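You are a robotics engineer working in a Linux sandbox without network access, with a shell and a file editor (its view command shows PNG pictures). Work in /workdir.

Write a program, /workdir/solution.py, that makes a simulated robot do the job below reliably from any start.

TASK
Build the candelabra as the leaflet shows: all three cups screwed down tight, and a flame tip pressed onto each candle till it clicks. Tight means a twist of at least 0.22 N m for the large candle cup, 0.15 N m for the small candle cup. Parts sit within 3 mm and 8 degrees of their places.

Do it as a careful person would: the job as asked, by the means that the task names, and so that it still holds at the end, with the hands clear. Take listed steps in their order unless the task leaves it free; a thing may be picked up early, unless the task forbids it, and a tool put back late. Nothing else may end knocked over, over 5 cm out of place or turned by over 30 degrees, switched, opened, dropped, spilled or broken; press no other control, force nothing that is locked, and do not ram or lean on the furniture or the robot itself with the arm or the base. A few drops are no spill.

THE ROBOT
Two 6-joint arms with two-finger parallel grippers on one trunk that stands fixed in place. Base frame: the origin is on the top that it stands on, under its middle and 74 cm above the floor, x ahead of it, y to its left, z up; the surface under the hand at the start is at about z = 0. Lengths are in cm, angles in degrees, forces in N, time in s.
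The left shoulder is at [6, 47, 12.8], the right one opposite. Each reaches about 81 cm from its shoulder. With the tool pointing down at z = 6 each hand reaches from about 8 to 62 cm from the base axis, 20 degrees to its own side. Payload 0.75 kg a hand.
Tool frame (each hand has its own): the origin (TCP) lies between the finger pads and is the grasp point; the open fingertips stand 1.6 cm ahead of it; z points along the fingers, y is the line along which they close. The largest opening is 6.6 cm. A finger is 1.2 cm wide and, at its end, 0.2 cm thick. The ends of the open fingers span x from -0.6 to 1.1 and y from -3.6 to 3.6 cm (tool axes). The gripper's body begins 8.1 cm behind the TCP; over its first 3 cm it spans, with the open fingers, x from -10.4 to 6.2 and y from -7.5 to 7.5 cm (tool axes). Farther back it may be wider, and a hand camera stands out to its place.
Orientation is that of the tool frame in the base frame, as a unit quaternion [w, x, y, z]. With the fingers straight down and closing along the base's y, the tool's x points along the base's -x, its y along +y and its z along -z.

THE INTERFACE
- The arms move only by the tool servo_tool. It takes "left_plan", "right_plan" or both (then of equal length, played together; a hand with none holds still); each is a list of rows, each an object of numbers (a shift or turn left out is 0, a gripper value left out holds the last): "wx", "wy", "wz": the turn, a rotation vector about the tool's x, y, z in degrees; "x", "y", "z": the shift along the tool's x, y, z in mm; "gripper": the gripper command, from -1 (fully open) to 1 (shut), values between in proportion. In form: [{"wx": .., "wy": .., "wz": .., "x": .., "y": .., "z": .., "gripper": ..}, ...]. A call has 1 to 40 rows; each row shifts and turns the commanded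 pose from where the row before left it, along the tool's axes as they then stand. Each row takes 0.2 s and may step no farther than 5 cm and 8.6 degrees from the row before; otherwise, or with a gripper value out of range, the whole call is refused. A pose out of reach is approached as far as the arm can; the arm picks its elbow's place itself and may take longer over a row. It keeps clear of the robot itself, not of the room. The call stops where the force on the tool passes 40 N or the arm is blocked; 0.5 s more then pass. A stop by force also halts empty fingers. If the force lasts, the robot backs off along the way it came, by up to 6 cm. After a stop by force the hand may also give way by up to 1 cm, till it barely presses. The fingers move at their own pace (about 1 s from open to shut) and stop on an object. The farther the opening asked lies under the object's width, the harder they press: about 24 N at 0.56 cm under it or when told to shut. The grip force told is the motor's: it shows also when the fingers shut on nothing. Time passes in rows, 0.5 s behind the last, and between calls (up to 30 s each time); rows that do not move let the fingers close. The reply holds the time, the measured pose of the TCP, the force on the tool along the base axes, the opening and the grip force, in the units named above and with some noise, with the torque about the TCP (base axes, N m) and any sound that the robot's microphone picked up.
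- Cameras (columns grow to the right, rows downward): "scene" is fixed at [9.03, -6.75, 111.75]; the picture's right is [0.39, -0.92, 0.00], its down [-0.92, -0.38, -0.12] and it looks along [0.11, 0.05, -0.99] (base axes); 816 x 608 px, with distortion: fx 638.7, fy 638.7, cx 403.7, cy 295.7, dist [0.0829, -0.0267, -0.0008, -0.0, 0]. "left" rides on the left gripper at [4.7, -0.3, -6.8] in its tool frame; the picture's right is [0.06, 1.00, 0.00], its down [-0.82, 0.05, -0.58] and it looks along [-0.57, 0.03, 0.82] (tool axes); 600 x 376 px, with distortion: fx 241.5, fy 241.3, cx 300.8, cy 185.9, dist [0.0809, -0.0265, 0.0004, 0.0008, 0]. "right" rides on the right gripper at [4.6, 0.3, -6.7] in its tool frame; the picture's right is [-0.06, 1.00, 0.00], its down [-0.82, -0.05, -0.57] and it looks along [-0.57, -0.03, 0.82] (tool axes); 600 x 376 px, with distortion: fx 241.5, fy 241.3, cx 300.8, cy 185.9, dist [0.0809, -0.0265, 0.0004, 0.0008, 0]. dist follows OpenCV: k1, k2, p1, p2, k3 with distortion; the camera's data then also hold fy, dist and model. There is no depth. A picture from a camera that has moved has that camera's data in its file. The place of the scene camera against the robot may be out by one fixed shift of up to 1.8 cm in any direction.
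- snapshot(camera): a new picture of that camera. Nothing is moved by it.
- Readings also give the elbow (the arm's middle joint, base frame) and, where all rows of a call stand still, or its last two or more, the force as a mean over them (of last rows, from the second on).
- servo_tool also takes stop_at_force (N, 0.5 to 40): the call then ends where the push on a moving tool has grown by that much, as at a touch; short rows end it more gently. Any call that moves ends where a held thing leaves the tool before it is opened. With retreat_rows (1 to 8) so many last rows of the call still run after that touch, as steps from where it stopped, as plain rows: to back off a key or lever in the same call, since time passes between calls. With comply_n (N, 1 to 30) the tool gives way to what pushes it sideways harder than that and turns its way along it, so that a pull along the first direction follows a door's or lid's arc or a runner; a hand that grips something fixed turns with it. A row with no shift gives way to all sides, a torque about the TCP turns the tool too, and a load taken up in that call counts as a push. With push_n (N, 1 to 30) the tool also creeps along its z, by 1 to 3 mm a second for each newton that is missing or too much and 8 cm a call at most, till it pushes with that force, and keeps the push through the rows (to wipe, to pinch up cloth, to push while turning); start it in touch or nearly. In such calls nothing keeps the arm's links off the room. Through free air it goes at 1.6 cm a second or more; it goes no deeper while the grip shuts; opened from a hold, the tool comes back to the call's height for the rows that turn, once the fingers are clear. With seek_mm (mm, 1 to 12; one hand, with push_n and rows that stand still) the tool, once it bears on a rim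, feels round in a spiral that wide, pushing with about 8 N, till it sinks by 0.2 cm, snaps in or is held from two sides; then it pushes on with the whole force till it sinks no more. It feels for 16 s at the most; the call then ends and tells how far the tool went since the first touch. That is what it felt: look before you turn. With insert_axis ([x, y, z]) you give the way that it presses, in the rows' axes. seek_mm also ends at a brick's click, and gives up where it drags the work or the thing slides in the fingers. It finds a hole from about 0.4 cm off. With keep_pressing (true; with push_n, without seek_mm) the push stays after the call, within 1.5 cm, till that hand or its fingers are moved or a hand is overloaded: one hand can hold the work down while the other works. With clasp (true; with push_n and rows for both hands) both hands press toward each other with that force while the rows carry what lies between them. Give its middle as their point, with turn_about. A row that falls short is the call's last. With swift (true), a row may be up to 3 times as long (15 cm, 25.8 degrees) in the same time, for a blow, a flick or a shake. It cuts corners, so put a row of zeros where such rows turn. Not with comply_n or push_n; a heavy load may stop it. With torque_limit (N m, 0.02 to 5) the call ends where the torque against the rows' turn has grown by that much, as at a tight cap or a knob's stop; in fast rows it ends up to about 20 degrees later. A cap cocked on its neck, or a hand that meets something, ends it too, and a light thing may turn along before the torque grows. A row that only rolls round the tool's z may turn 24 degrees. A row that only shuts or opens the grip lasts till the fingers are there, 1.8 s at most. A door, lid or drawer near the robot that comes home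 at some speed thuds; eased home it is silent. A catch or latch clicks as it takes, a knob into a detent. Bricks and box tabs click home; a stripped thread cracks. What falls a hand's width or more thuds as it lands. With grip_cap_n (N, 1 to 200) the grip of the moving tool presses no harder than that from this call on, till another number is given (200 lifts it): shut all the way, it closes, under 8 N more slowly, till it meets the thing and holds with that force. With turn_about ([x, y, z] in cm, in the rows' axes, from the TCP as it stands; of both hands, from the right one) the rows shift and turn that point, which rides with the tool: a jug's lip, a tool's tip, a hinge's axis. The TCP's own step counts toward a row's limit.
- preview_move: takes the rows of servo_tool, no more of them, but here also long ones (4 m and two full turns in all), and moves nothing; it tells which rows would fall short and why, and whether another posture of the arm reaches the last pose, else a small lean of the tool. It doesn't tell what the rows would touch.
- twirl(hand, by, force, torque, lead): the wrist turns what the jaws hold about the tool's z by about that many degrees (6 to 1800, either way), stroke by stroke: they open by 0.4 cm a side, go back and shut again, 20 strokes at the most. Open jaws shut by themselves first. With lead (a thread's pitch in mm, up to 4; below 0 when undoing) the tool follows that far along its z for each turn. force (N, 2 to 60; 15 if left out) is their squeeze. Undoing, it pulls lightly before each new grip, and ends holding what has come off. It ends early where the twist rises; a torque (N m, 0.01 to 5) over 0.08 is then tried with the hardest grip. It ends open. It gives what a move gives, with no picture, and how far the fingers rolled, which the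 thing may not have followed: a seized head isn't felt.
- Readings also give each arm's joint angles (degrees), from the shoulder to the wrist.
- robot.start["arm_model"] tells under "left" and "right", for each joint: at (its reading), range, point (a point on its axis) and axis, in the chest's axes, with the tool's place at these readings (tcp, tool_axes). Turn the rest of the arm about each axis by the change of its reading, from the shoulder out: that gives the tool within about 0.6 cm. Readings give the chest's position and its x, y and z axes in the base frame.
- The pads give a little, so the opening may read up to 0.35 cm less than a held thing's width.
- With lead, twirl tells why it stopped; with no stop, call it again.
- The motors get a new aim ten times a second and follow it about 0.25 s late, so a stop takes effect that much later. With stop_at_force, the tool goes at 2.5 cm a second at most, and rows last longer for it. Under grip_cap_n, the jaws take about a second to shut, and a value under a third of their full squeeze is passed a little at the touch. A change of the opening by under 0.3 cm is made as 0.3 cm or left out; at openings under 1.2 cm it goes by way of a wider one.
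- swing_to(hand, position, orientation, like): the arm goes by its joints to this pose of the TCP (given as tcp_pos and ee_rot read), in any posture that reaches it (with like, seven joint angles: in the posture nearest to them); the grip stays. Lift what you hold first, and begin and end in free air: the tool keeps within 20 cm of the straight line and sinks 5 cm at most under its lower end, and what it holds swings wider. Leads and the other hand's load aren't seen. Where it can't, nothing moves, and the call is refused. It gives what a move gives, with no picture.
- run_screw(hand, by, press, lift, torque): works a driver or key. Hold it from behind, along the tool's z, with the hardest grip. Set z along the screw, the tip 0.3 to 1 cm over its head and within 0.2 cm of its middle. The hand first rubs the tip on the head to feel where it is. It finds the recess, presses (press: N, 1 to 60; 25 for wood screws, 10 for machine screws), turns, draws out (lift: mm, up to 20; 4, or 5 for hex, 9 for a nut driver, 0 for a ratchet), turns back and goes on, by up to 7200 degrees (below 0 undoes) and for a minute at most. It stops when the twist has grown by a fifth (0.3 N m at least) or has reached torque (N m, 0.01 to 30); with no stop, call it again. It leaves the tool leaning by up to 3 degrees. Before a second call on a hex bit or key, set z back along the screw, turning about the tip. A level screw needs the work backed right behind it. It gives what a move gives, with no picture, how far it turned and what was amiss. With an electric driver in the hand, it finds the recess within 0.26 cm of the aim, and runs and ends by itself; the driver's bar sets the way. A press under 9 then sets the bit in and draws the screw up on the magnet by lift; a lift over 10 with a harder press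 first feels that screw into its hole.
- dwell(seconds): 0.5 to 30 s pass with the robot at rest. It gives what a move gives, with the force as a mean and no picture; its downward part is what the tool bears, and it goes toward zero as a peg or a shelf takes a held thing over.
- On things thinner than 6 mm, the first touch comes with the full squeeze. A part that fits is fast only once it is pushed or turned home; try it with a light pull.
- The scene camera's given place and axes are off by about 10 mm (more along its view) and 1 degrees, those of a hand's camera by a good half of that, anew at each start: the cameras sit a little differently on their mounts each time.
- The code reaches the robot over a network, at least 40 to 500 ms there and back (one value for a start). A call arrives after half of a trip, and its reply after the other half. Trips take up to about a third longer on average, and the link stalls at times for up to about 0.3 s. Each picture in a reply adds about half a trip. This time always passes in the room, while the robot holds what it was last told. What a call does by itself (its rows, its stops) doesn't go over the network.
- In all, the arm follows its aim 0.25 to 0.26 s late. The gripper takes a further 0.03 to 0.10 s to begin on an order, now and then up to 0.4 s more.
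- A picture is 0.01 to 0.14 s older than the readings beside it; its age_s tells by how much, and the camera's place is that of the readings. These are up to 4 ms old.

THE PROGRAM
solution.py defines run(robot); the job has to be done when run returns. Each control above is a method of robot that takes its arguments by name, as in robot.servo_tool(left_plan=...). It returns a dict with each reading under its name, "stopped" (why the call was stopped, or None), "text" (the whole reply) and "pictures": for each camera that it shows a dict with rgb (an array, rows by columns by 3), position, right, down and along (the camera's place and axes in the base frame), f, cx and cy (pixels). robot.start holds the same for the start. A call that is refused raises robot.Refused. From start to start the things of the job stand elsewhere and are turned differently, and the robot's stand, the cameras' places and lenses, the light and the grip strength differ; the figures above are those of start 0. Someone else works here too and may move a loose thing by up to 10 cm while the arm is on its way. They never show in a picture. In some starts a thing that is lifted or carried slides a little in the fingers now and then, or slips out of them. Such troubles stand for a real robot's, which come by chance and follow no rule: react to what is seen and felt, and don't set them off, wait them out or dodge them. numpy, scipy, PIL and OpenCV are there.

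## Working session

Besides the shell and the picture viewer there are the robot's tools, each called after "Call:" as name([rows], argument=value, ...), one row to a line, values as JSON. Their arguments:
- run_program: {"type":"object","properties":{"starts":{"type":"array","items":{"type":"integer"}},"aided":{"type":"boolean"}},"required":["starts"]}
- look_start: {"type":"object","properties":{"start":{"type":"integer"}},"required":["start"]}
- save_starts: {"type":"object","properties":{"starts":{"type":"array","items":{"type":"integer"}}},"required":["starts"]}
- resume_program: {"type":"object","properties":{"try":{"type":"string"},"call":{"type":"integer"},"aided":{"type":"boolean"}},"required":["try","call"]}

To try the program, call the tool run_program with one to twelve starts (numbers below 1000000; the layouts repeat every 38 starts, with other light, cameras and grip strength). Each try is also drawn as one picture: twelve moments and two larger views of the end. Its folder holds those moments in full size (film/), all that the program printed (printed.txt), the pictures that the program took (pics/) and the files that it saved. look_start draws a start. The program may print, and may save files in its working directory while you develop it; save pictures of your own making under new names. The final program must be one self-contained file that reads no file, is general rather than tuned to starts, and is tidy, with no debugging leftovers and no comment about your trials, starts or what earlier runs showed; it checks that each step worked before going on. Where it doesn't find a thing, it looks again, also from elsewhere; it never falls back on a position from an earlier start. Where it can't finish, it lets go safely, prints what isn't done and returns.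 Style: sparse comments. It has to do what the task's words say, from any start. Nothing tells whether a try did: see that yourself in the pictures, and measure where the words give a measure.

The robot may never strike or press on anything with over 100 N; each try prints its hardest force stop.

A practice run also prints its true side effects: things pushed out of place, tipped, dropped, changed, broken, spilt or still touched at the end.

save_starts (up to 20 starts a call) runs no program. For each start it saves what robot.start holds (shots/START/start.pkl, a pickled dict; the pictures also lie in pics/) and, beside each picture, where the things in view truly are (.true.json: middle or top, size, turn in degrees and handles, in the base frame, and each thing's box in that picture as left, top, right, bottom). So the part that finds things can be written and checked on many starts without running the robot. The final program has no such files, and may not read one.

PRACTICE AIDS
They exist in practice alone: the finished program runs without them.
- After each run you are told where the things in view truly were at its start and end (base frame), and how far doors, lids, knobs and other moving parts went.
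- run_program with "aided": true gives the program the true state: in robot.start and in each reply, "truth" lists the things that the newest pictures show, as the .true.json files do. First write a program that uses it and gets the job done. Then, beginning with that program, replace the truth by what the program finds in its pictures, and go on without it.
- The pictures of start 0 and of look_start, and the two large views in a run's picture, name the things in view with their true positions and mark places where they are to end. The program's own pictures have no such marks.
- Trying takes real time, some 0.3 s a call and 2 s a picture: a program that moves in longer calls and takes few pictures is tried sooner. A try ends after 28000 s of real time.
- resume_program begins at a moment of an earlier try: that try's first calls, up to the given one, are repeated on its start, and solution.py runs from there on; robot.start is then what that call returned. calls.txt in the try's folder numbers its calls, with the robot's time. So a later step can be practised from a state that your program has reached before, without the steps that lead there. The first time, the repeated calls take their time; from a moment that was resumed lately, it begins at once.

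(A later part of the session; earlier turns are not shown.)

```bash
cd /workdir; cat src/d_vision.py src/e_arm.py
```

```text
# ---------------------------------------------------------------- fitting shapes to pictures

FINE = 4


class Var:
    """An uncertain link in a chain of poses: its value, and the spread about where it began."""

    def __init__(self, T=np.eye(4), shift_spread=0.0, turn_spread=0.0):
        self.T = self.prior = T
        self.spread = np.r_[np.ones(3) * shift_spread, np.ones(3) * turn_spread]


@contextlib.contextmanager
def spreads(links, factor):
    """Lets these links be that much looser for a while."""
    before = [var.spread for var in links]
    for var in links:
        var.spread = var.spread * factor
    try:
        yield
    finally:
        for var, spread in zip(links, before):
            var.spread = spread


def resolve(chain):
    T, links = np.eye(4), []
    for link in chain:
        T = T @ (link.T if isinstance(link, Var) else link)
        if isinstance(link, Var) and link.spread.any():
            links.append((link, T))
    return T, links


class Body:
    """Shapes, each at its offset, at the end of a chain of poses. With a margin it only hides others."""

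    def __init__(self, shapes, chain, margin=None):
        self.shapes, self.chain, self.margin = shapes, chain, margin

    @property
    def pose(self):
        return resolve(self.chain)[0]


class Sight:
    """A picture, the chain that leads to its camera, and the bodies to look for in it."""

    def __init__(self, picture, chain, bodies=()):
        self.chain, self.bodies, self.rgb = chain, list(bodies), picture['rgb']
        self.focal = np.array([picture['f'], picture.get('fy', picture['f'])])
        self.centre = np.array([picture['cx'], picture['cy']])
        self.lens = np.array(picture.get('dist', np.zeros(5)), float)
        self.size = np.array(self.rgb.shape[1::-1])
        self.smooth = cv2.GaussianBlur(self.rgb.astype(np.float32), (0, 0), 0.6)

    @property
    def pose(self):
        return resolve(self.chain)[0]

    def project(self, points, camera=None):
        Q = apply(inv(self.pose if camera is None else camera), points)
        x, y = np.moveaxis(Q[..., :2] / np.maximum(Q[..., 2:], 1e-3), -1, 0)
        r2 = np.minimum(x * x + y * y, 2.6)
        k1, k2, p1, p2, k3 = self.lens
        k = 1 + r2 * (k1 + r2 * (k2 + r2 * k3))
        return np.stack([x * k + 2 * p1 * x * y + p2 * (r2 + 2 * x * x),
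                         y * k + p1 * (r2 + 2 * y * y) + 2 * p2 * x * y], -1) * self.focal + self.centre

    def rays(self, pixels):
        pixels = np.asarray(pixels, float)
        K = np.array([[self.focal[0], 0, self.centre[0]], [0, self.focal[1], self.centre[1]], Z])
        flat = cv2.undistortPointsIter(pixels.reshape(-1, 1, 2), K, self.lens, None, None, (3, 20, 1e-7))
        return unit(np.insert(flat.reshape(pixels.shape), 2, 1, -1)) @ self.pose[:3, :3].T

    def on_plane(self, pixels, height):
        eye, rays = self.pose[:3, 3], self.rays(pixels)
        return eye + rays * (height - eye[2]) / np.minimum(rays[..., 2:], -0.02)

    def inside(self, pixels, border=3):
        return ((pixels > border) & (pixels < self.size - 1 - border)).all(-1)

    def sees(self, points):
        camera = self.pose
        seen = self.inside(self.project(points, camera)) & (unit(points - camera[:3, 3]) @ camera[:3, 2] > 0.4)
        seen[seen] = ~self.hidden(points[seen], [body for body in self.bodies if body.margin is not None])
        return seen

    def showing(self, bodies):
        view = copy.copy(self)
        view.bodies = self.bodies + list(bodies)
        return view

    def hidden(self, points, bodies):
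        eye = self.pose[:3, 3]
        out = np.zeros(len(points), bool)
        for body in bodies:
            T = body.pose
            for shape, offset in body.shapes:
                back = inv(T @ offset)
                extra = () if body.margin is None or not isinstance(shape, Hull) else (body.margin,)
                out[~out] = shape.hides(apply(back, points[~out]), apply(back, eye), *extra)
        return out

    def outline(self, body, others=None, spacing=2.5):
        """The body's edges that can be seen, in its own frame, each followed by its tone."""
        T, camera = body.pose, self.pose
        rows = []
        for shape, offset in body.shapes:
            eye = apply(inv(T @ offset), camera[:3, 3])
            E = shape.edges(eye, spacing * norm(eye - shape.cloud.mean(0)) / self.focal[0])
            rows.append(np.column_stack([apply(offset, E[:, :3]), E[:, 3:6] @ offset[:3, :3].T,
                                         E[:, 6:9] @ offset[:3, :3].T, E[:, 9], np.tile(shape.tone, (len(E), 1))]))
        E = np.vstack(rows)
        P = apply(T, E[:, :3])
        keep = self.inside(self.project(P, camera)) & ((P - camera[:3, 3]) @ camera[:3, 2] > 1)
        keep[keep] = ~self.hidden(P[keep], self.bodies if others is None else [body, *others])
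        return E[keep]

    def trace(self, T, E):
        """Places, pixels, outward normals in the picture, and pixels gained per cm, of edges at pose T."""
        P = apply(T, E[:, :3])
        pixels = self.project(P[:, None] + np.vstack([np.zeros(3), np.eye(3) * 0.01]))
        slope = (pixels[:, 1:] - pixels[:, :1]) * 100
        tangent, outward = (np.einsum('ni,nij->nj', E[:, k:k + 3] @ T[:3, :3].T, slope) for k in (3, 6))
        normal = unit(tangent[:, ::-1] * [1, -1])
        normal *= np.where((normal * outward).sum(1) < 0, -1, 1)[:, None]
        return P, pixels[:, 0], normal, np.einsum('nij,nj->ni', slope, normal)

    def measure(self, pixels, normal, reach, tones):
        """Offset to the nearest clear edge along each normal, and how far to trust it.

        A wide search takes only edges with the right tone on their inner side.
        """
        t = np.arange(-reach - 1, reach + 1.01, 0.5)
        colour = sample(self.smooth, pixels[:, None] + normal[:, None] * t[:, None], cv2.INTER_CUBIC)
        step, t = norm((colour[:, 2:] - colour[:, :-2]) * [0.7, 0.8, 1.3], axis=2), t[1:-1]
        if reach > FINE:
            level = np.einsum('ntc,nc->nt', np.log(colour.clip(0) + 8), tones)
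            step = np.where(tones.any(1, keepdims=True), (level[:, :-2] - level[:, 2:]).clip(0), step / 2)
        peak = np.zeros_like(step)
        peak[:, 1:-1] = (step[:, 1:-1] >= step[:, 2:]) & (step[:, 1:-1] > step[:, :-2])
        i = np.arange(len(step))
        j = (peak * np.minimum(step, 30) * np.exp(-(t / reach) ** 2)).argmax(1).clip(1, len(t) - 2)
        a, b, c = step[i, j - 1], step[i, j], step[i, j + 1]
        offset = t[j] + 0.25 * (a - c) / np.minimum(a - 2 * b + c, -1e-6) * peak[i, j]
        return offset, ((b - 3) / 10).clip(0, 1) * peak[i, j]


def sample(image, pixels, mode=cv2.INTER_LINEAR):
    pixels = pixels.astype(np.float32)
    return cv2.remap(image, pixels[..., 0], pixels[..., 1], mode, borderMode=cv2.BORDER_REPLICATE)


class Fit:
    """Moves every free link until the bodies' edges lie on the edges in the sights."""

    def __init__(self, sights, reaches=(6, 4, 3, 2, 1.5, 1.5)):
        self.pairs = [(s, b) for s in sights for b in s.bodies if b.margin is None]
        self.columns = {}
        for sight, body in self.pairs:
            for var, _ in resolve(sight.chain)[1] + resolve(body.chain)[1]:
                self.columns.setdefault(var, 6 * len(self.columns))
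        self.size = 6 * len(self.columns)
        spread = np.concatenate([var.spread for var in self.columns])
        self.stiffness = np.maximum(spread, 1e-5) ** -2.0
        for k, reach in enumerate(reaches):
            if k % 3 == 0:
                self.edges = [s.outline(b) for s, b in self.pairs]
            self.improve(reach)

    def lever(self, chain, points, gains):
        J = np.zeros((len(points), self.size))
        for var, T in resolve(chain)[1]:
            k = self.columns.get(var)
            if k is not None:
                J[:, k:k + 3] += gains @ T[:3, :3]
                J[:, k + 3:k + 6] += np.radians(np.cross(points - T[:3, 3], gains) @ T[:3, :3])
        return J

    def improve(self, reach):
        blocks = []
        for (sight, body), E in zip(self.pairs, self.edges):
            if len(E):
                P, pixels, normal, gains = sight.trace(body.pose, E)
                offset, trust = sight.measure(pixels, normal, reach, E[:, 10:])
                worth = np.maximum(E[:, 9], 0.4 * (reach <= FINE))
                J = self.lever(body.chain, P, gains) - self.lever(sight.chain, P, gains)
                used = np.flatnonzero(J.any(0))
                blocks.append((sight, body, J[:, used], used, offset, trust * worth, worth))
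        pull = -np.concatenate([twist(inv(var.prior) @ var.T) for var in self.columns]) * self.stiffness
        step = np.zeros(self.size)
        for k in range(4):
            H, g = np.diag(self.stiffness), pull.copy()
            for _, _, J, used, offset, trust, _ in blocks:
                weight = trust / (1 + ((offset - J @ step[used]) / (0.3 * reach)) ** 2) ** (1 if k else 0.5)
                weight = weight / (0.6 * reach) ** 2
                H[np.ix_(used, used)] += J.T @ (J * weight[:, None])
                g[used] += J.T @ (weight * offset)
            step = np.linalg.solve(H, g)
        for var, k in self.columns.items():
            var.T = var.T @ motion(step[k:k + 6])
        self.information = H
        self.hits = [(s, b, (trust * (abs(offset - J @ step[used]) < 0.7)).sum(), most.sum())
                     for s, b, J, used, offset, trust, most in blocks]

    def score(self, *bodies):
        """The share of the expected edges that were found."""
        rows = [(h, n) for _, body, h, n in self.hits if body in bodies or not bodies]
        return sum(h for h, _ in rows) / (sum(n for _, n in rows) + 5)

    def doubt(self, chain, other, point):
        """Standard deviations along x, y and z of a point on one chain against another chain."""
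        P = np.tile(point, (3, 1))
        J = self.lever(chain, P, np.eye(3)) - self.lever(other, P, np.eye(3))
        return np.sqrt(np.diag(J @ np.linalg.solve(self.information, J.T)))
# ---------------------------------------------------------------- the arms

AXES = (Z, Y, Y, Z, Y, Z)
LINKS = [shift(v) for v in (0, 0, (6, 0, 30), (0, 0, 30), 0, 0)]
HAND = shift((0, 0, 20))
LIMITS = np.array([[-175, -104, 2, -175, -105, -175], [175, 70, 178, 175, 126, 175]])
FRICTION = np.array([0.35, 0.8, 0.6, 0.4, 0.3, 0.6])
SWAYS = 1.8 * unit(corners(*[range(-2, 3)] * 3))


class Trouble(Exception):
    """A step did not work out."""


def forward(q, count=6):
    T = np.eye(4)
    for link, axis, angle in zip(LINKS[:count], AXES, q):
        T = T @ link @ turn(axis * angle)
    return T @ HAND if count == 6 else T


def backward(T):
    """Joint angles, with the wrist bent either way, for a tool pose seen from the shoulder."""
    (x, y, z), upper = (T[:3, 3] - 20 * T[:3, 2]).tolist(), math.hypot(6, 30)
    bend = (x * x + y * y + z * z - upper ** 2 - 900) / (60 * upper)
    if abs(bend) > 1:
        return []
    bend, lean, swing = math.acos(bend), math.atan2(6, 30), math.atan2(y, x)
    rise = math.atan2(math.hypot(x, y), z) - math.atan2(30 * math.sin(bend), upper + 30 * math.cos(bend))
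    c, s, u, v = math.cos(swing), math.sin(swing), math.cos(rise + bend), math.sin(rise + bend)
    M = (np.array([[c * u, s * u, -v], [-s, c, 0], [c * v, s * v, u]]) @ T[:3, :3]).tolist()
    wrist = math.atan2(M[1][2], M[0][2]), math.atan2(math.hypot(M[0][2], M[1][2]), M[2][2]), math.atan2(M[2][1], -M[2][0])
    *q, a, b, c = map(math.degrees, (swing, rise - lean, bend + lean, *wrist))
    return [np.array([*q, a, b, c]), np.array([*q, wrap(a + 180), -b, wrap(c + 180)])]


def nearest(options, q):
    return min(options, key=lambda other: abs(other - q).sum(), default=None)


def sag(q):
    """How far the motors' aim has to lead the joints against the arm's weight."""
    return np.array([0, -0.025 * np.hypot(*forward(q, 4)[:2, 3]), -0.55, 0, 0, 0])


class Link:
    """The line to the robot, with its latest readings."""

    def __init__(self, robot):
        self.robot, self.readings, self.clicks = robot, robot.start, 0

    def call(self, name, **arguments):
        try:
            reply = getattr(self.robot, name)(**arguments)
        except self.robot.Refused as refusal:
            raise Trouble(f'{name} was refused: {refusal}') from refusal
        if 'left_tcp_pos' in reply:
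            self.readings = reply
        self.clicks += any(sound in str(reply.get('heard')) for sound in ('click', 'snap'))
        return reply


class Arm:
    """One arm. 'Read' poses are the robot's own; all others are corrected by the calibration."""

    def __init__(self, link, name, side):
        self.link, self.name, self.side = link, name, side
        self.shoulder = shift((6, 47 * side, 12.8))
        self.base = Var(self.shoulder, (0.5, 0.3, 0.1), 0.5)
        self.offsets = [Var(np.eye(4), 0, 2 * axis) for axis in AXES]
        self.mount = Var(inv(self.read) @ told_pose(link.readings['pictures'][name]), 0.6, 0.3)
        self.correction = np.zeros(6)
        self.held = self.hold = self.table = self.last_sight = None
        self.way_out = []
        self.forget_aim()

    @property
    def read(self):
        w, x, y, z = self.link.readings[self.name + '_ee_rot']
        T = shift(self.link.readings[self.name + '_tcp_pos'])
        T[:3, :3] = Rotation.from_quat([x, y, z, w]).as_matrix()
        return T

    @property
    def joints(self):
        mirror = -self.side
        return np.delete(self.link.readings[self.name + '_joint angles'], 2) * [mirror, 1, 1, mirror, 1, mirror]

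    @property
    def opening(self):
        return self.link.readings[self.name + '_gripper_width']

    @property
    def torque(self):
        return self.link.readings[self.name + '_wrist_torque'][2]

    @property
    def pose(self):
        return resolve(self.chain())[0]

    def chain(self):
        q, links = self.joints, [self.base]
        for link, axis, angle, offset in zip(LINKS, AXES, q, self.offsets):
            links += [link @ turn(axis * angle), offset]
        return links + [HAND @ inv(self.shoulder @ forward(q)) @ self.read]

    def calibration(self):
        return [self.base, self.mount, *self.offsets]

    def adopt_calibration(self):
        self.correction = np.array([twist(offset.T)[3:] @ axis for offset, axis in zip(self.offsets, AXES)])

    def frame(self, q, count=6):
        return self.base.T @ forward(q + self.correction, count)

    def solutions(self, T, margin=4):
        options = [q - self.correction for q in backward(inv(self.base.T) @ T)]
        return [q for q in options if q[2] > 20 and np.minimum(q - LIMITS[0], LIMITS[1] - q).min() > margin]

    def posture(self, T, like):
        q = nearest(self.solutions(T, 1), like)
        if q is None or abs(q - like).max() > 70:
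            raise Trouble(f'the {self.name} arm does not reach that far')
        return q

    def forget_aim(self):
        self.aim = self.shoulder @ forward(self.joints + sag(self.joints))

    def rows(self, aims):
        steps = [twist(inv(A) @ B) * [10, 10, 10, 1, 1, 1] for A, B in zip([self.aim] + aims, aims)]
        return {self.name + '_plan': [dict(zip(('x', 'y', 'z', 'wx', 'wy', 'wz'), map(float, step))) for step in steps]}

    def allowed(self, T, like):
        """Whether the robot, which keeps well clear of its own stand, lets the tool go to this pose."""
        if norm(T[:2, 3] - self.shoulder[:2, 3]) > 26 and (norm(T[:2, 3]) > 18 or T[2, 3] > 12):
            return True
        aim = self.shoulder @ forward(self.posture(T, like))
        return 'no clear posture' not in self.link.call('preview_move', **self.rows([aim]))['text']

    def play(self, aims, **options):
        """Sends the motors' aim through these read poses. False if the robot stopped short."""
        for k in range(0, len(aims), 40):
            chunk = aims[k:k + 40]
            reply = self.link.call('servo_tool', **self.rows(chunk), **options)
            if reply['stopped']:
                self.forget_aim()
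                if 'left the tool' in reply['stopped']:
                    raise Trouble(f'the {self.name} hand lost its load')
                return False
            self.aim = chunk[-1]
        return True

    def travel(self, goal):
        """Moves the joints straight to goal. False if they came to rest elsewhere."""
        q, lead = self.joints + sag(self.joints), goal + sag(goal)
        if q[4] * goal[4] < 0:
            self.swing(lead)
            return abs(self.joints - goal).max() < 8
        tracked = nearest(backward(inv(self.shoulder) @ self.aim), q)
        if tracked is not None and abs(tracked - q).max() < 5:
            q = q + np.clip(tracked - q, -FRICTION, FRICTION)
        self.aim = self.shoulder @ forward(q)
        dense = [forward(q + (lead - q) * t) for t in np.linspace(0, 1, 9)]
        pace = max(max(norm(d[:3]) / 4, norm(d[3:]) / 7.5) for d in (twist(inv(A) @ B) for A, B in zip(dense, dense[1:])))
        count = int(max(8 * pace, abs(lead - q).max() / 10)) + 1
        shares = np.r_[0.35, np.arange(1, count), count - 0.35, count, count] / count
        if not self.play([self.shoulder @ forward(q + (lead - q) * t) for t in shares]):
            raise Trouble('the arm met something on its way')
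        note('travel', self, goal)
        return abs(self.joints - goal).max() < 8

    def swing(self, q):
        T = self.shoulder @ forward(q)
        like = np.insert(q * [-self.side, 1, 1, -self.side, 1, -self.side], 2, 0)
        orientation = np.roll(Rotation.from_matrix(T[:3, :3]).as_quat(), 1)
        self.link.call('swing_to', hand=self.name, position=T[:3, 3].tolist(), orientation=orientation.tolist(), like=like.tolist())
        self.aim = T
        note('travel', self, q, 1)

    def push(self, shift_by, turn_by=np.zeros(3), pace=2.0, **options):
        """Shifts and turns the aim by so much, in base axes."""
        q = self.joints
        back = (self.shoulder @ forward(q) @ inv(self.frame(q)))[:3, :3]
        goal = placed(turn(back @ turn_by) @ self.aim, self.aim[:3, 3] + back @ shift_by)
        count = int(max(norm(shift_by) / pace, norm(turn_by) / 7)) + 1
        return self.play([blend(self.aim, goal, (k + 1) / count) for k in range(count)], **options)

    def error(self, goal, point=np.zeros(3)):
        """The shift that a point in tool axes still has to make, and the tool's turn, in base axes."""
        now = self.pose
        return apply(goal, point) - apply(now, point), twist(goal @ inv(now))[3:]

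    def slide(self, goal, within=0.3, pace=2.0):
        """Goes straight to a pose nearby."""
        for _ in range(4):
            gap, angle = self.error(goal)
            if norm(gap) > 12 or norm(angle) > 30:
                raise Trouble('the hand is not where it should be')
            if norm(gap) < within and norm(angle) < 1:
                return
            if not self.push(gap, angle, pace):
                raise Trouble('the hand met something')

    def sway(self, goal, way, point):
        """A turn per cm of approach that keeps every joint moving, so that none sticks and lags."""
        centre = shift(apply(goal, point))
        moves = [np.eye(4), shift(-way)] + [centre @ turn(axis) @ inv(centre) for axis in (X, Y, Z)]
        postures = [nearest(self.solutions(M @ goal, -20), self.joints) for M in moves]
        if any(q is None for q in postures):
            return np.zeros(3)
        rates = np.array(postures[1:]) - postures[0]
        return SWAYS[abs(rates[0] + SWAYS @ rates[1:])[:, :5].min(1).argmax()]

    def creep(self, goal, way, distances, point=np.zeros(3), free=0.0, give=0.3, sway=np.zeros(3), leak=0.0):
        """Closes in on goal along a way, in steps that keep a point of the tool on its line.

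        Nearer than free, it stops where the tool falls behind by give. Returns the distance left.
        """
        due = self.error(goal, point)[0] @ way
        for count, distance in enumerate(distances):
            gap, angle = self.error(goal, point)
            left, gain = gap @ way, 0.8 if count < 3 else 0.55
            if due <= free and left - due > give:
                return left
            ahead = due - distance + (left - due) * (gain if due > free else leak)
            angle = 0.5 * gain * (angle + sway * due) + sway * (distance - due)
            swing = np.cross(np.radians(angle), self.pose[:3, :3] @ point)
            if not self.push(gain * (gap - left * way) + ahead * way - swing, angle, 0.5):
                raise Trouble('the hand met something')
            note('creep', self, goal, point, way, distance)
            due = distance
        return self.error(goal, point)[0] @ way

    def feel(self, goal, point):
        """Shoves a point of the tool, which bears on a rim, about goal until it sinks in."""
        start = self.error(goal, point)[0][2]
        for _ in range(8):
            gap, angle = self.error(goal, point)
            note('creep', self, goal, point, -Z, 9)
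            if gap[2] > start + 0.2:
                return
            swing = np.cross(np.radians(0.2 * angle), self.pose[:3, :3] @ point)
            self.push(0.15 * unit(gap * [1, 1, 0]) - swing, 0.2 * angle, 0.05)

    def rock(self, point, lean):
        """Rocks the tool once round, about a point in its axes."""
        pivot = shift(apply(self.aim, point))
        self.play([pivot @ turn(v) @ inv(pivot) @ self.aim for v in [*ring(lean, 0, 0.8 * lean), lean * X, 0 * X]])

    def press(self, way, force, rows=2, **options):
        """Lets the robot push along a way with this force."""
        axis = (way @ self.pose[:3, :3]).tolist()
        reply = self.link.call('servo_tool', **{self.name + '_plan': [{}] * rows}, push_n=force, insert_axis=axis, **options)
        self.forget_aim()
        return reply

    def roll(self, angle, pace, sink=0.0, **options):
        """Turns the last joint alone, by pace a row."""
        shares = np.linspace(0, 1, int(abs(angle) / pace) + 2)[1:]
        return self.play([self.aim @ turn(Z * angle * t) @ shift(Z * sink * t) for t in shares], **options)

    def grip(self, opening, force=200):
        if abs(opening - self.opening) < 0.1:
            return
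        plan = [{'gripper': float(np.clip(1 - 2 * opening / WIDEST, -1, 1))}]
        self.link.call('servo_tool', **{self.name + '_plan': plan}, grip_cap_n=force)

    def look(self):
        """A new picture, and the chain to the hand as it stood then."""
        picture = self.link.call('snapshot', camera=self.name)['pictures'][self.name]
        hand = self.chain() + [Var(np.eye(4), 0.08, 0.15)]
        sight = Sight(picture, hand + [self.mount], [Body(fingers(self.opening), hand, 0.06)])
        sight.arm, sight.hand, self.last_sight = self, hand, sight
        return sight

    def imagine(self, T, blockers=()):
        """The camera's view if the tool stood at T."""
        view = copy.copy(self.last_sight)
        view.chain = [T, self.mount]
        view.bodies = [Body(fingers(self.opening), [T], 0.2), *blockers]
        if self.held:
            view.bodies.append(Body(SHAPES[self.held.kind], [T, self.hold], 0.2))
        return view

    def body(self):
        return Body(fingers(self.opening) + HOUSING, self.chain(), 0.15)

    def bodies(self):
        forearm = Body(turned(Hull(corners(*FOREARM[0]))), [self.frame(self.joints, 3)], 0.15)
        return [self.body(), forearm] + ([Body(SHAPES[self.held.kind], [self.pose, self.hold], 0)] if self.held else [])

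    def holds(self, part):
        return abs(self.opening - GRIPS[part.kind].width) < 0.5

    def hold_links(self, swing):
        grip = shift(GRIPS[self.held.kind].point)
        point = shift((self.hold @ grip)[:3, 3])
        spin = {'hub': 3 * Z, 'arm': (0, swing / 2, 3)}.get(self.held.kind, 0)
        return [Var(point, 0.3, (1, swing, 1)), Var(inv(point) @ self.hold @ grip, 0, spin), inv(grip)]

    def load(self):
        return apply(self.hold, CLOUDS[self.held.kind]) if self.held else None

    def cloud(self):
        forearm = np.vstack([ring(4, z, 2.5) for z in np.arange(-4, 33, 2.5)])
        points = np.vstack([apply(T, hull.cloud) for hull, T in self.body().shapes])
        if self.held:
            points = np.vstack([points, self.load()])
        return thinned(np.vstack([apply(self.pose, points), apply(self.frame(self.joints, 3), forearm)]), 0.8)


def told_pose(picture):
    u, _, v = np.linalg.svd(np.column_stack([picture['right'], picture['down'], picture['along']]))
    T = shift(picture['position'])
    T[:3, :3] = u @ v
    return T
```

```bash
cd /workdir; cat src/f_plan.py src/g_find.py
```

```text
# ---------------------------------------------------------------- keeping clear of things

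def box_distance(points, boxes):
    """The least distance from some boxes to points given as three rows, below zero inside."""
    beyond = np.maximum(boxes[:, :, :1] - points, points - boxes[:, :, 1:])
    return (np.sqrt((np.maximum(beyond, 0) ** 2).sum(1)) + np.minimum(beyond.max(1), 0)).min(initial=99)


def seen_from(T, points):
    return T[:3, :3].T @ (points - T[:3, 3:])


class Blocked(Trouble):
    """There is no way to a posture."""


class Space:
    """Tells how much room an arm has among some points, and finds ways through them."""

    def __init__(self, arm, points, opening=None, load=None):
        self.arm, self.points, self.tall = arm, points.T.copy(), points[points[:, 2] > 8].T.copy()
        self.fingers = fingers(arm.opening if opening is None else opening)
        self.extremes = np.vstack([apply(T, hull.points) for hull, T in self.fingers + HOUSING])
        if load is not None:
            self.fingers = self.fingers + [(Hull(load[ConvexHull(load).vertices][::3]), np.eye(4))]
            self.extremes = np.vstack([self.extremes, self.fingers[-1][0].points])
        self.span = max(10, norm(load, axis=1).max() + 4) if load is not None else 10

    def gaps(self, T):
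        """Room round the fingers with their load, and round the gripper's housing."""
        near = self.points.compress(((self.points - apply(T, -9 * Z)[:, None]) ** 2).sum(0) < (self.span + 12) ** 2, 1)
        near = seen_from(T, near)
        front = near.compress((abs(near) < self.span).all(0), 1)
        heights = apply(T, self.extremes)[:, 2]
        low = self.extremes[:, 2] > -3
        return (min(heights[low].min(), *(hull.distance(front - F[:3, 3:]) for hull, F in self.fingers)),
                min(heights[~low].min(), box_distance(near, BOXES)))

    def forearm_gap(self, q):
        T = self.arm.frame(q, 3)
        return min(box_distance(seen_from(T, self.tall), FOREARM), apply(T, 30 * Z)[2] - 4)

    def room(self, q):
        return min(*self.gaps(self.arm.frame(q)), self.forearm_gap(q))

    def open_between(self, a, b, margin, ends):
        """Whether a straight move has the margin; round the ends it may be as tight as they are."""
        sweep = abs(b - a) @ [1.0, 1.0, 0.9, 0.3, 0.4, 0.2] + 1e-6
        t = 0
        while True:
            q = a + (b - a) * min(t, 1)
            need = min(margin, *(tight - 0.2 + 0.05 * norm(q - end) for end, tight in ends))
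            spare = self.room(q) - need
            if spare < 0 or t >= 1:
                return spare >= 0
            t += np.clip(spare, 1.0, 4.0) / sweep

    def route(self, goal):
        """Joint positions that lead to goal, with as wide a margin as can be had."""
        for margin in (2.0, 1.2, 0.6):
            path = self.search(self.arm.joints, goal, margin)
            if path:
                return path
        raise Blocked(f'the {self.arm.name} arm finds no free way')

    def search(self, start, goal, margin):
        ends = [(q, self.room(q)) for q in (start, goal)]

        def leg(a, b):
            stops = [a, *wrist_crossing(a, b), b]
            return stops[1:] if all(self.open_between(p, q, margin, ends) for p, q in zip(stops, stops[1:])) else None

        direct = leg(start, goal)
        if direct:
            return direct
        dice = np.random.default_rng(0)
        trees = [[(start, [start])], [(goal, [goal])]]
        for attempt in range(400):
            grown, other = trees[attempt % 2], trees[1 - attempt % 2]
            q, trail = grown[dice.integers(len(grown)) if attempt > 20 else 0]
            if dice.random() < 0.25:
                T = shift(dice.uniform(0, 14) * Z) @ self.arm.frame(q) @ shift(-dice.uniform(0, 8) * Z)
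                new = nearest(self.arm.solutions(T), q)
                if new is None:
                    continue
            else:
                new = q + (other[0][0] - q) * dice.uniform(0, 0.6) + dice.normal(size=6) * [12, 8, 8, 10, 10, 10]
                new = new - np.array([0, 22, 4, 0, 0, 0]) * dice.random()
                new = np.clip(new, LIMITS[0] + [0, 0, 25, 5, 5, 5], LIMITS[1] - 8)
            if abs(new[4]) < 12 or self.room(new) < margin or not leg(q, new):
                continue
            grown.append((new, trail + [new]))
            for q, rest in sorted(other, key=lambda node: norm(node[0] - new))[:3]:
                if leg(new, q):
                    stops = (trail + [new] + rest[::-1])[::-1 if attempt % 2 else 1]
                    path, i = [], 0
                    while i < len(stops) - 1:
                        j = next((j for j in range(len(stops) - 1, i + 1, -1) if leg(stops[i], stops[j])), i + 1)
                        path, i = path + wrist_crossing(stops[i], stops[j]) + [stops[j]], j
                    return path
        return None


def wrist_crossing(a, b):
    """Two stops that take the wrist through straight by its middle joint alone."""
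    if a[4] * b[4] >= 0:
        return []
    middle = a + (b - a) * a[4] / (a[4] - b[4])
    return [np.r_[middle[:4], np.sign(q[4]) * 9, middle[5]] for q in (a, b)]


def strain(q):
    """How ill a posture suits fine work: stretched, wrist near straight, or near a joint's end."""
    spare = np.minimum(q - LIMITS[0], LIMITS[1] - q)
    return (max(0, 60 - q[2]) / 20) ** 2 + (max(0, 28 - abs(q[4])) / 8) ** 2 + ((20 - spare).clip(0) ** 2).sum() / 200
# ---------------------------------------------------------------- finding the parts

CLOSE = (14, 11, 8, 6, 4, 3, 2, 1.5, 1.5)
RACK = 2.1
RACKED = {'large pan': 2.03, 'small pan': 2.03, 'flame': 2.2}
COMPASS = ring(1, 0, np.pi / 8)[:, :2]
# Per kind: points that show dark, and plain ones to compare them with.
MARKS = {'hub': (corners((-SOCKET, SOCKET), [0], [2.8]), corners([0], (-SOCKET, SOCKET), [2.8])),
         'candle': (corners([0], [0], [6.55]), corners([0], [0], [4]))}
CENTRES = {kind: (cloud.min(0) + cloud.max(0)) / 2 for kind, cloud in CLOUDS.items()}
SKINS = {kind: thinned(np.vstack([apply(T, shape.cloud) for shape, T in shapes if shape.tone == BRASS]), 0.6)
         for kind, shapes in SHAPES.items() if kind not in ('foot', 'candle')}


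class Part:
    def __init__(self, kind, pose):
        self.kind, self.fast = kind, False
        self.lay(pose, False)

    def lay(self, pose, steady=True):
        """The part lies loose. If it is known how it rests, it can only shift and spin."""
        middle = CENTRES[self.kind]
        low = apply(pose, CLOUDS[self.kind])[:, 2].min()
        upright = abs(pose[2, 2]) > 0.9999 and self.kind != 'arm'
        rise, lean = (0.03 if low < 0.01 or self.kind in RACKED else 0.15, 0.2) if upright else (0.06, 1) if steady else (0.4, 20)
        spin = 20 * (self.kind == 'hub' or not upright)
        self.chain = [Var(shift(apply(pose, middle)), (1.5, 1.5, rise), (lean, lean, spin)), placed(pose, 0), shift(-middle)]

    def mount(self, host, offset, play, lean, spin):
        self.chain = host.chain + [Var(offset, play, (lean, lean, spin))]

    def ground(self):
        """Sets a part that is nearly on the table, or on its rack, right down on it."""
        pose = self.pose
        if abs(pose[2, 2]) > 0.997 and self.kind != 'arm':
            pose = aligned(pose, Z * np.sign(pose[2, 2]))
        low = apply(pose, CLOUDS[self.kind])[:, 2].min()
        floor = 0 if low < 0.6 else RACKED.get(self.kind, low) if abs(low - RACK) < 0.5 else low
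        self.lay(shift((floor - low) * Z) @ pose)

    @property
    def pose(self):
        return resolve(self.chain)[0]

    @property
    def centre(self):
        return apply(self.pose, CENTRES[self.kind])

    def cloud(self):
        return apply(self.pose, CLOUDS[self.kind])

    def body(self, margin=None):
        return Body(SHAPES[self.kind], self.chain, margin)


class Spot:
    """A patch of a picture that may be a part."""

    def __init__(self, sight, pixels, height, clipped):
        self.sight, self.pixels, self.clipped = sight, pixels, clipped
        self.middle = (pixels.min(0) + pixels.max(0)) / 2
        self.place = sight.on_plane(self.middle, height)
        ray = self.place - sight.pose[:3, 3]
        self.far, self.steep = norm(ray), -unit(ray)[2]
        self.scale = ray @ sight.pose[:3, 2] / sight.focal[0]
        self.area = len(pixels) * self.scale ** 3 * sight.focal[0] / self.far
        self.worth = self.steep / self.far * (0.3 if clipped else 1) * min(self.area, 6) ** 0.5

    def usable(self):
        return self.steep > 0.45 and self.far < 55 and -6 < self.place[0] < 70 and -66 < self.place[1] < 56


def table_colour(sights):
    samples, grid = [], corners(range(6, 50, 2), range(-50, 42, 2), [0])
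    for sight in sights:
        seen = grid[sight.sees(grid)]
        samples += list(sample(sight.smooth, sight.project(seen)[None])[0]) if len(seen) else []
    return np.median(np.log(np.array(samples) + 4), 0)


def tints(sight):
    """How much brighter, redder and bluer than the table each pixel is."""
    red, green, blue = np.moveaxis(np.log(sight.smooth + 4) - sight.arm.table, 2, 0)
    return green, red - green, blue - green


def covered(sight, bodies, grow):
    mask, camera = np.zeros(sight.rgb.shape[:2], np.uint8), sight.pose
    for body in bodies:
        T = body.pose
        for shape, offset in body.shapes:
            points = apply(T @ offset, shape.cloud)
            points = points[unit(points - camera[:3, 3]) @ camera[:3, 2] > 0.3]
            if len(points) > 2:
                cv2.fillConvexPoly(mask, cv2.convexHull(sight.project(points, camera).round().astype(np.int32)), 1)
    return cv2.dilate(mask, np.ones((2 * grow + 1,) * 2, np.uint8)) > 0


def taken_up(sight, known, grow=2):
    """The pixels that the robot or a known part fills."""
    return covered(sight, [body for body in sight.bodies if body.margin is not None] + [part.body() for part in known], grow)


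def patches(mask, bridge=1):
    labels = ndimage.label(cv2.dilate(mask.astype(np.uint8), np.ones((bridge, bridge))), np.ones((3, 3)))[0] * mask
    return [np.argwhere(labels[box] == k + 1)[:, ::-1] + [box[1].start, box[0].start]
            for k, box in enumerate(ndimage.find_objects(labels))]


def brass_mask(sight):
    bright, red, blue = tints(sight)
    yellow = (bright > -1.5) & (red < 0.12 - 0.45 * blue)
    glint = (bright - cv2.morphologyEx(bright, cv2.MORPH_OPEN, np.ones((17, 17))) > 0.15) & (bright > 0.1)
    fringe = (yellow & (blue < -0.16) & (bright > -0.2)) | (glint & (red < -0.06))
    mask = ndimage.binary_dilation(yellow & (blue < -0.27), iterations=6, mask=fringe)
    return ndimage.binary_fill_holes(cv2.morphologyEx(mask.astype(np.uint8), cv2.MORPH_CLOSE, np.ones((3, 3))))


def brass_votes(sight, known):
    """1 on brass, -1 on other things and 0 on what is known or in the way."""
    blocked = taken_up(sight, known)
    blocked[[0, -1]] = blocked[:, [0, -1]] = True
    return np.where(blocked, 0, 2.0 * ndimage.binary_dilation(brass_mask(sight)) - 1).astype(np.float32)


def brass_spots(sight, known=()):
    blocked = taken_up(sight, known)
    mask = brass_mask(sight) & ~blocked
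    blocked[[0, -1]] = blocked[:, [0, -1]] = True
    sight.astray = ndimage.distance_transform_edt(~(mask | blocked)).astype(np.float32)
    beside = ndimage.binary_dilation(blocked)
    spots = [Spot(sight, P, 2.0, beside[P[:, 1], P[:, 0]].any()) for P in patches(mask, 3) if len(P) > 25]
    return [spot for spot in spots if spot.usable() and 0.9 < spot.area < 160]


def wick_spots(sight, known=()):
    """Small black dots on ivory, as the pin on a candle's top."""
    bright, _, blue = tints(sight)
    around = cv2.morphologyEx(bright, cv2.MORPH_CLOSE, np.ones((15, 15)))
    blocked = taken_up(sight, known, 1)
    spots = []
    for P in patches((around - bright > 0.45) & ~blocked):
        if 3 < len(P) < 250:
            spot = Spot(sight, P, 6.5, False)
            if spot.usable() and 0.12 < spot.area < 0.7 and (around - bright)[P[:, 1], P[:, 0]].max() > 0.8:
                rim = sight.project(ring(0.75, -0.4, 0.3) + spot.place)[None]
                if np.percentile(sample(blue, rim), 30) > -0.02 and np.percentile(sample(bright, rim), 20) > -0.45:
                    spots.append(spot)
    return spots


def pale_spots(sight, known):
    """Pale strips, as the upper side of a lying candle, each with its heading."""
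    bright, red, blue = tints(sight)
    spots = []
    for P in patches(ndimage.binary_opening((blue - red > 0.17) & (bright > -0.6) & ~taken_up(sight, known))):
        if len(P) > 25 and (spot := Spot(sight, P, 1.5, False)).usable() and 3 < spot.area < 22:
            points = sight.on_plane(P, 1.5)
            axes = np.linalg.eigh(np.cov(points.T))[1]
            _, width, length = np.ptp(points @ axes, axis=0)
            spot.heading = bearing(axes[:, 2])
            spots += [spot] * bool(4.5 < length < 9 and width < 3.5)
    return spots


def grouped(spots, radius):
    """Spots from different sights that lie on one thing, the best first."""
    groups = []
    for spot in sorted(spots, key=lambda s: -s.worth):
        home = next((g for g in groups if norm(g[0].place - spot.place) < radius), None)
        if home is None:
            groups.append([spot])
        elif all(other.sight is not spot.sight for other in home):
            home.append(spot)
    return groups


def attitudes(kind, fallen):
    if kind == 'arm':
        return [turn(Z * a) @ turn(Y * pitch) @ turn(X * roll) for a in range(0, 360, 30)
                for pitch in (-30, 0, 30) for roll in range(0, 360, 45)]
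    return [turn(Z * a) @ turn(X * lean) for a in range(0, 360, 20) for lean in (20, 90, 160)] if fallen else [np.eye(4)]


def mismatch(kind, poses, spots):
    """How far, in cm, a part at each pose is off the brass, and the spots are off the part."""
    points = np.einsum('nij,mj->nmi', poses[:, :3, :3], SKINS[kind]) + poses[:, None, :3, 3]
    misses = []
    for spot in spots:
        pixels = spot.sight.project(points)
        slip = (spot.middle - (pixels.min(1) + pixels.max(1)) / 2).clip(-2.5, 2.5) * (not spot.clipped)
        pixels += slip[:, None]
        short = ((spot.pixels @ COMPASS.T).max(0) - (pixels @ COMPASS.T).max(1)) * spot.scale
        astray = sample(spot.sight.astray, pixels).mean(1) * spot.scale
        extent = abs(short.clip(0 if spot.clipped else -0.7, 0.7)).mean(1)
        misses.append(np.minimum(extent * (0.4 if kind == 'arm' else 1) + 3 * astray, 0.9) + 0.3 * astray
                      + 0.1 * norm(slip, axis=1) * spot.scale)
    return np.mean(misses, 0)


def guesses(kind, spots, fallen):
    """The poses of a part that best match the spots, each after its mismatch."""
    poses = np.array(attitudes(kind, fallen) * 2)
    points = np.einsum('nij,mj->nmi', poses[:, :3, :3], SKINS[kind])
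    middle = (points.min(1) + points.max(1)) / 2
    floor = np.repeat([0, 1.0 if kind == 'arm' else RACK], len(poses) // 2)
    height = floor + middle[:, 2] - points[..., 2].min(1)
    eye, ray = spots[0].sight.pose[:3, 3], spots[0].sight.rays(spots[0].middle)
    poses[:, :3, 3] = eye + ray * ((height - eye[2]) / ray[2])[:, None] - middle
    dice, free = np.random.default_rng(0), kind == 'arm' or fallen
    poses = poses[mismatch(kind, poses, spots).argsort()[:24 if free else 3]]
    for spread in (0.8, 0.7, 0.6, 0.5, 0.4, 0.3, 0.25, 0.2, 0.15) if free else (0.4, 0.2):
        jitter = dice.normal(size=(23, 6)) * spread * [1, 1, free, 17 * free, 17 * free, 17 * free]
        nudges = np.array([np.eye(4)] + [motion(v) for v in jitter])
        pivots = np.array([shift(apply(T, CENTRES[kind])) for T in poses])[:, None]
        tries = pivots @ nudges @ np.linalg.inv(pivots) @ poses[:, None]
        misses = mismatch(kind, tries.reshape(-1, 4, 4), spots).reshape(len(poses), -1)
        poses = tries[np.arange(len(poses)), misses.argmin(1)]
    return list(zip(misses.min(1), poses))


def settle(part, sights, reaches=(7, 5, 4, 3, 2, 1.5, 1.5), others=()):
    """Fits one part in some sights and tells how well it matches."""
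    if not sights:
        return 0
    body = part.body()
    views = [sight.showing([body] + [other.body(0) for other in others]) for sight in sights]
    if part.kind == 'hub' and part.pose[2, 2] > 0.9:
        part.chain[-1] = part.chain[-1] @ turn(Z * socket_bearing(part.pose, sights))
    return Fit(views, reaches).score() * (marking(part, views) if part.kind in MARKS else 1)


def marking(part, views):
    """Over 1 if the part's dark marks show, far under 1 if they ought to and do not."""
    pose, contrasts, hub = part.pose, [], part.kind == 'hub'
    views = [view for view in views if unit(view.pose[:3, 3] - apply(pose, MARKS[part.kind][0][0])) @ pose[:3, 2] > 0.35 * hub]
    if hub and views:
        pose = pose @ turn(Z * socket_bearing(pose, views))
    marks, plain = (apply(pose, points) for points in MARKS[part.kind])
    for view in views:
        if view.sees(marks).all():
            light, dark = (np.log(sample(view.smooth, view.project(P)[None])[..., 1] + 4) for P in (plain, marks))
            contrasts.append(light.mean() - dark.mean())
    return 1 if not contrasts else 1.1 if max(contrasts) > 0.2 + 0.2 * hub else 0.3


def socket_bearing(pose, sights):
    angles = np.arange(-90, 90, 4)
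    holes = np.array([apply(pose @ turn(Z * a), corners((-SOCKET, SOCKET), (-0.2, 0.2), [2.75])) for a in angles])
    return angles[sum(np.log(sample(s.smooth, s.project(holes)) + 4).sum((1, 2)) for s in sights).argmin()]


def flipped(kind, T):
    return T @ shift(CENTRES[kind]) @ turn(X * 180) @ shift(-CENTRES[kind])


def hunches(sights, kinds, known, fallen):
    """Rough poses of parts that could be the unexplained things in the sights, each after its mismatch and kind."""
    if 'candle' in kinds:
        for group in grouped([spot for sight in sights for spot in wick_spots(sight, known)], 1.5):
            yield 0, 'candle', shift(group[0].place * [1, 1, 0])
        for spot, *_ in grouped([spot for sight in sights for spot in pale_spots(sight, known)] if fallen else [], 2):
            for lean in (90, -90):
                yield 0, 'candle', shift(spot.place - 0.5 * Z) @ turn(Z * spot.heading) @ turn(Y * lean) @ shift(-3.1 * Z)
    kinds = sorted(set(kinds) & set(SKINS))
    for group in grouped([spot for sight in sights for spot in brass_spots(sight, known)] if kinds else [], 3.2):
        options = []
        for kind in kinds:
            poses = sorted(guesses(kind, group[:4], False), key=first)[:3]
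            if fallen and kind != 'arm':
                poses += sorted(guesses(kind, group[:4], True), key=first)[:2]
                poses += [(miss, flipped(kind, T)) for miss, T in poses if kind != 'bead']
            options.append([(miss, kind, T) for miss, T in poses])
        yield from itertools.chain(*sorted(options, key=lambda poses: min(map(first, poses)))[:5])


def candidates(sights, kinds, known, fallen):
    """The hunches as fitted parts, each after its score."""
    found, slack = [], [(sight.hand[-1], sight.hand[-1].T) for sight in sights]
    for miss, kind, T in hunches(sights, kinds, known, fallen):
        if miss < 0.8:
            part = Part(kind, T)
            score = settle(part, best_views(sights, part.centre)) - 0.25 * miss - 0.04 * (kind != 'arm' and T[2, 2] < 1)
            found += [(score, part)] * bool(-0.6 < part.cloud()[:, 2].min() < RACK + 0.8)
            for var, before in slack:
                var.T = before
    return found


def identify(sights, wanted, known, fallen):
    """Finds as many of the kinds wanted as the sights show, taking them off the list."""
    parts = []
    for _ in range(2):
        count = len(parts)
        for score, part in sorted(candidates(sights, wanted, known + parts, fallen) if wanted else [], key=first)[::-1]:
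            if score > 0.5 and part.kind in wanted and all(norm(part.centre - p.centre) > 2.2 for p in known + parts):
                wanted.remove(part.kind)
                parts.append(part)
        if len(parts) == count:
            break
    return parts


def best_views(sights, point, count=4):
    views = [s for s in sights if s.sees(point + corners((-1, 1), (-1, 1), [0])).all()]
    return sorted(views, key=lambda s: norm(s.pose[:3, 3] - point))[:count]


def finger_sight(arm, sights):
    """The open fingers against a background blended from many sights."""
    view = copy.copy(sights[0])
    view.smooth = np.percentile([sight.smooth for sight in sights], 70, axis=0).astype(np.float32)
    view.chain = [arm.mount]
    view.bodies = [Body(fingers(WIDEST, FINGERS[:1]), []), Body(fingers(WIDEST, FINGERS[1:]), [], 0.05)]
    return view


def bundle(sights, parts, extra, reaches):
    views = []
    for sight in sights:
        near = [part.body() for part in parts if norm(part.centre - sight.pose[:3, 3]) < 55]
        views.append(sight.showing(near))
    return Fit(views + extra, reaches)
```

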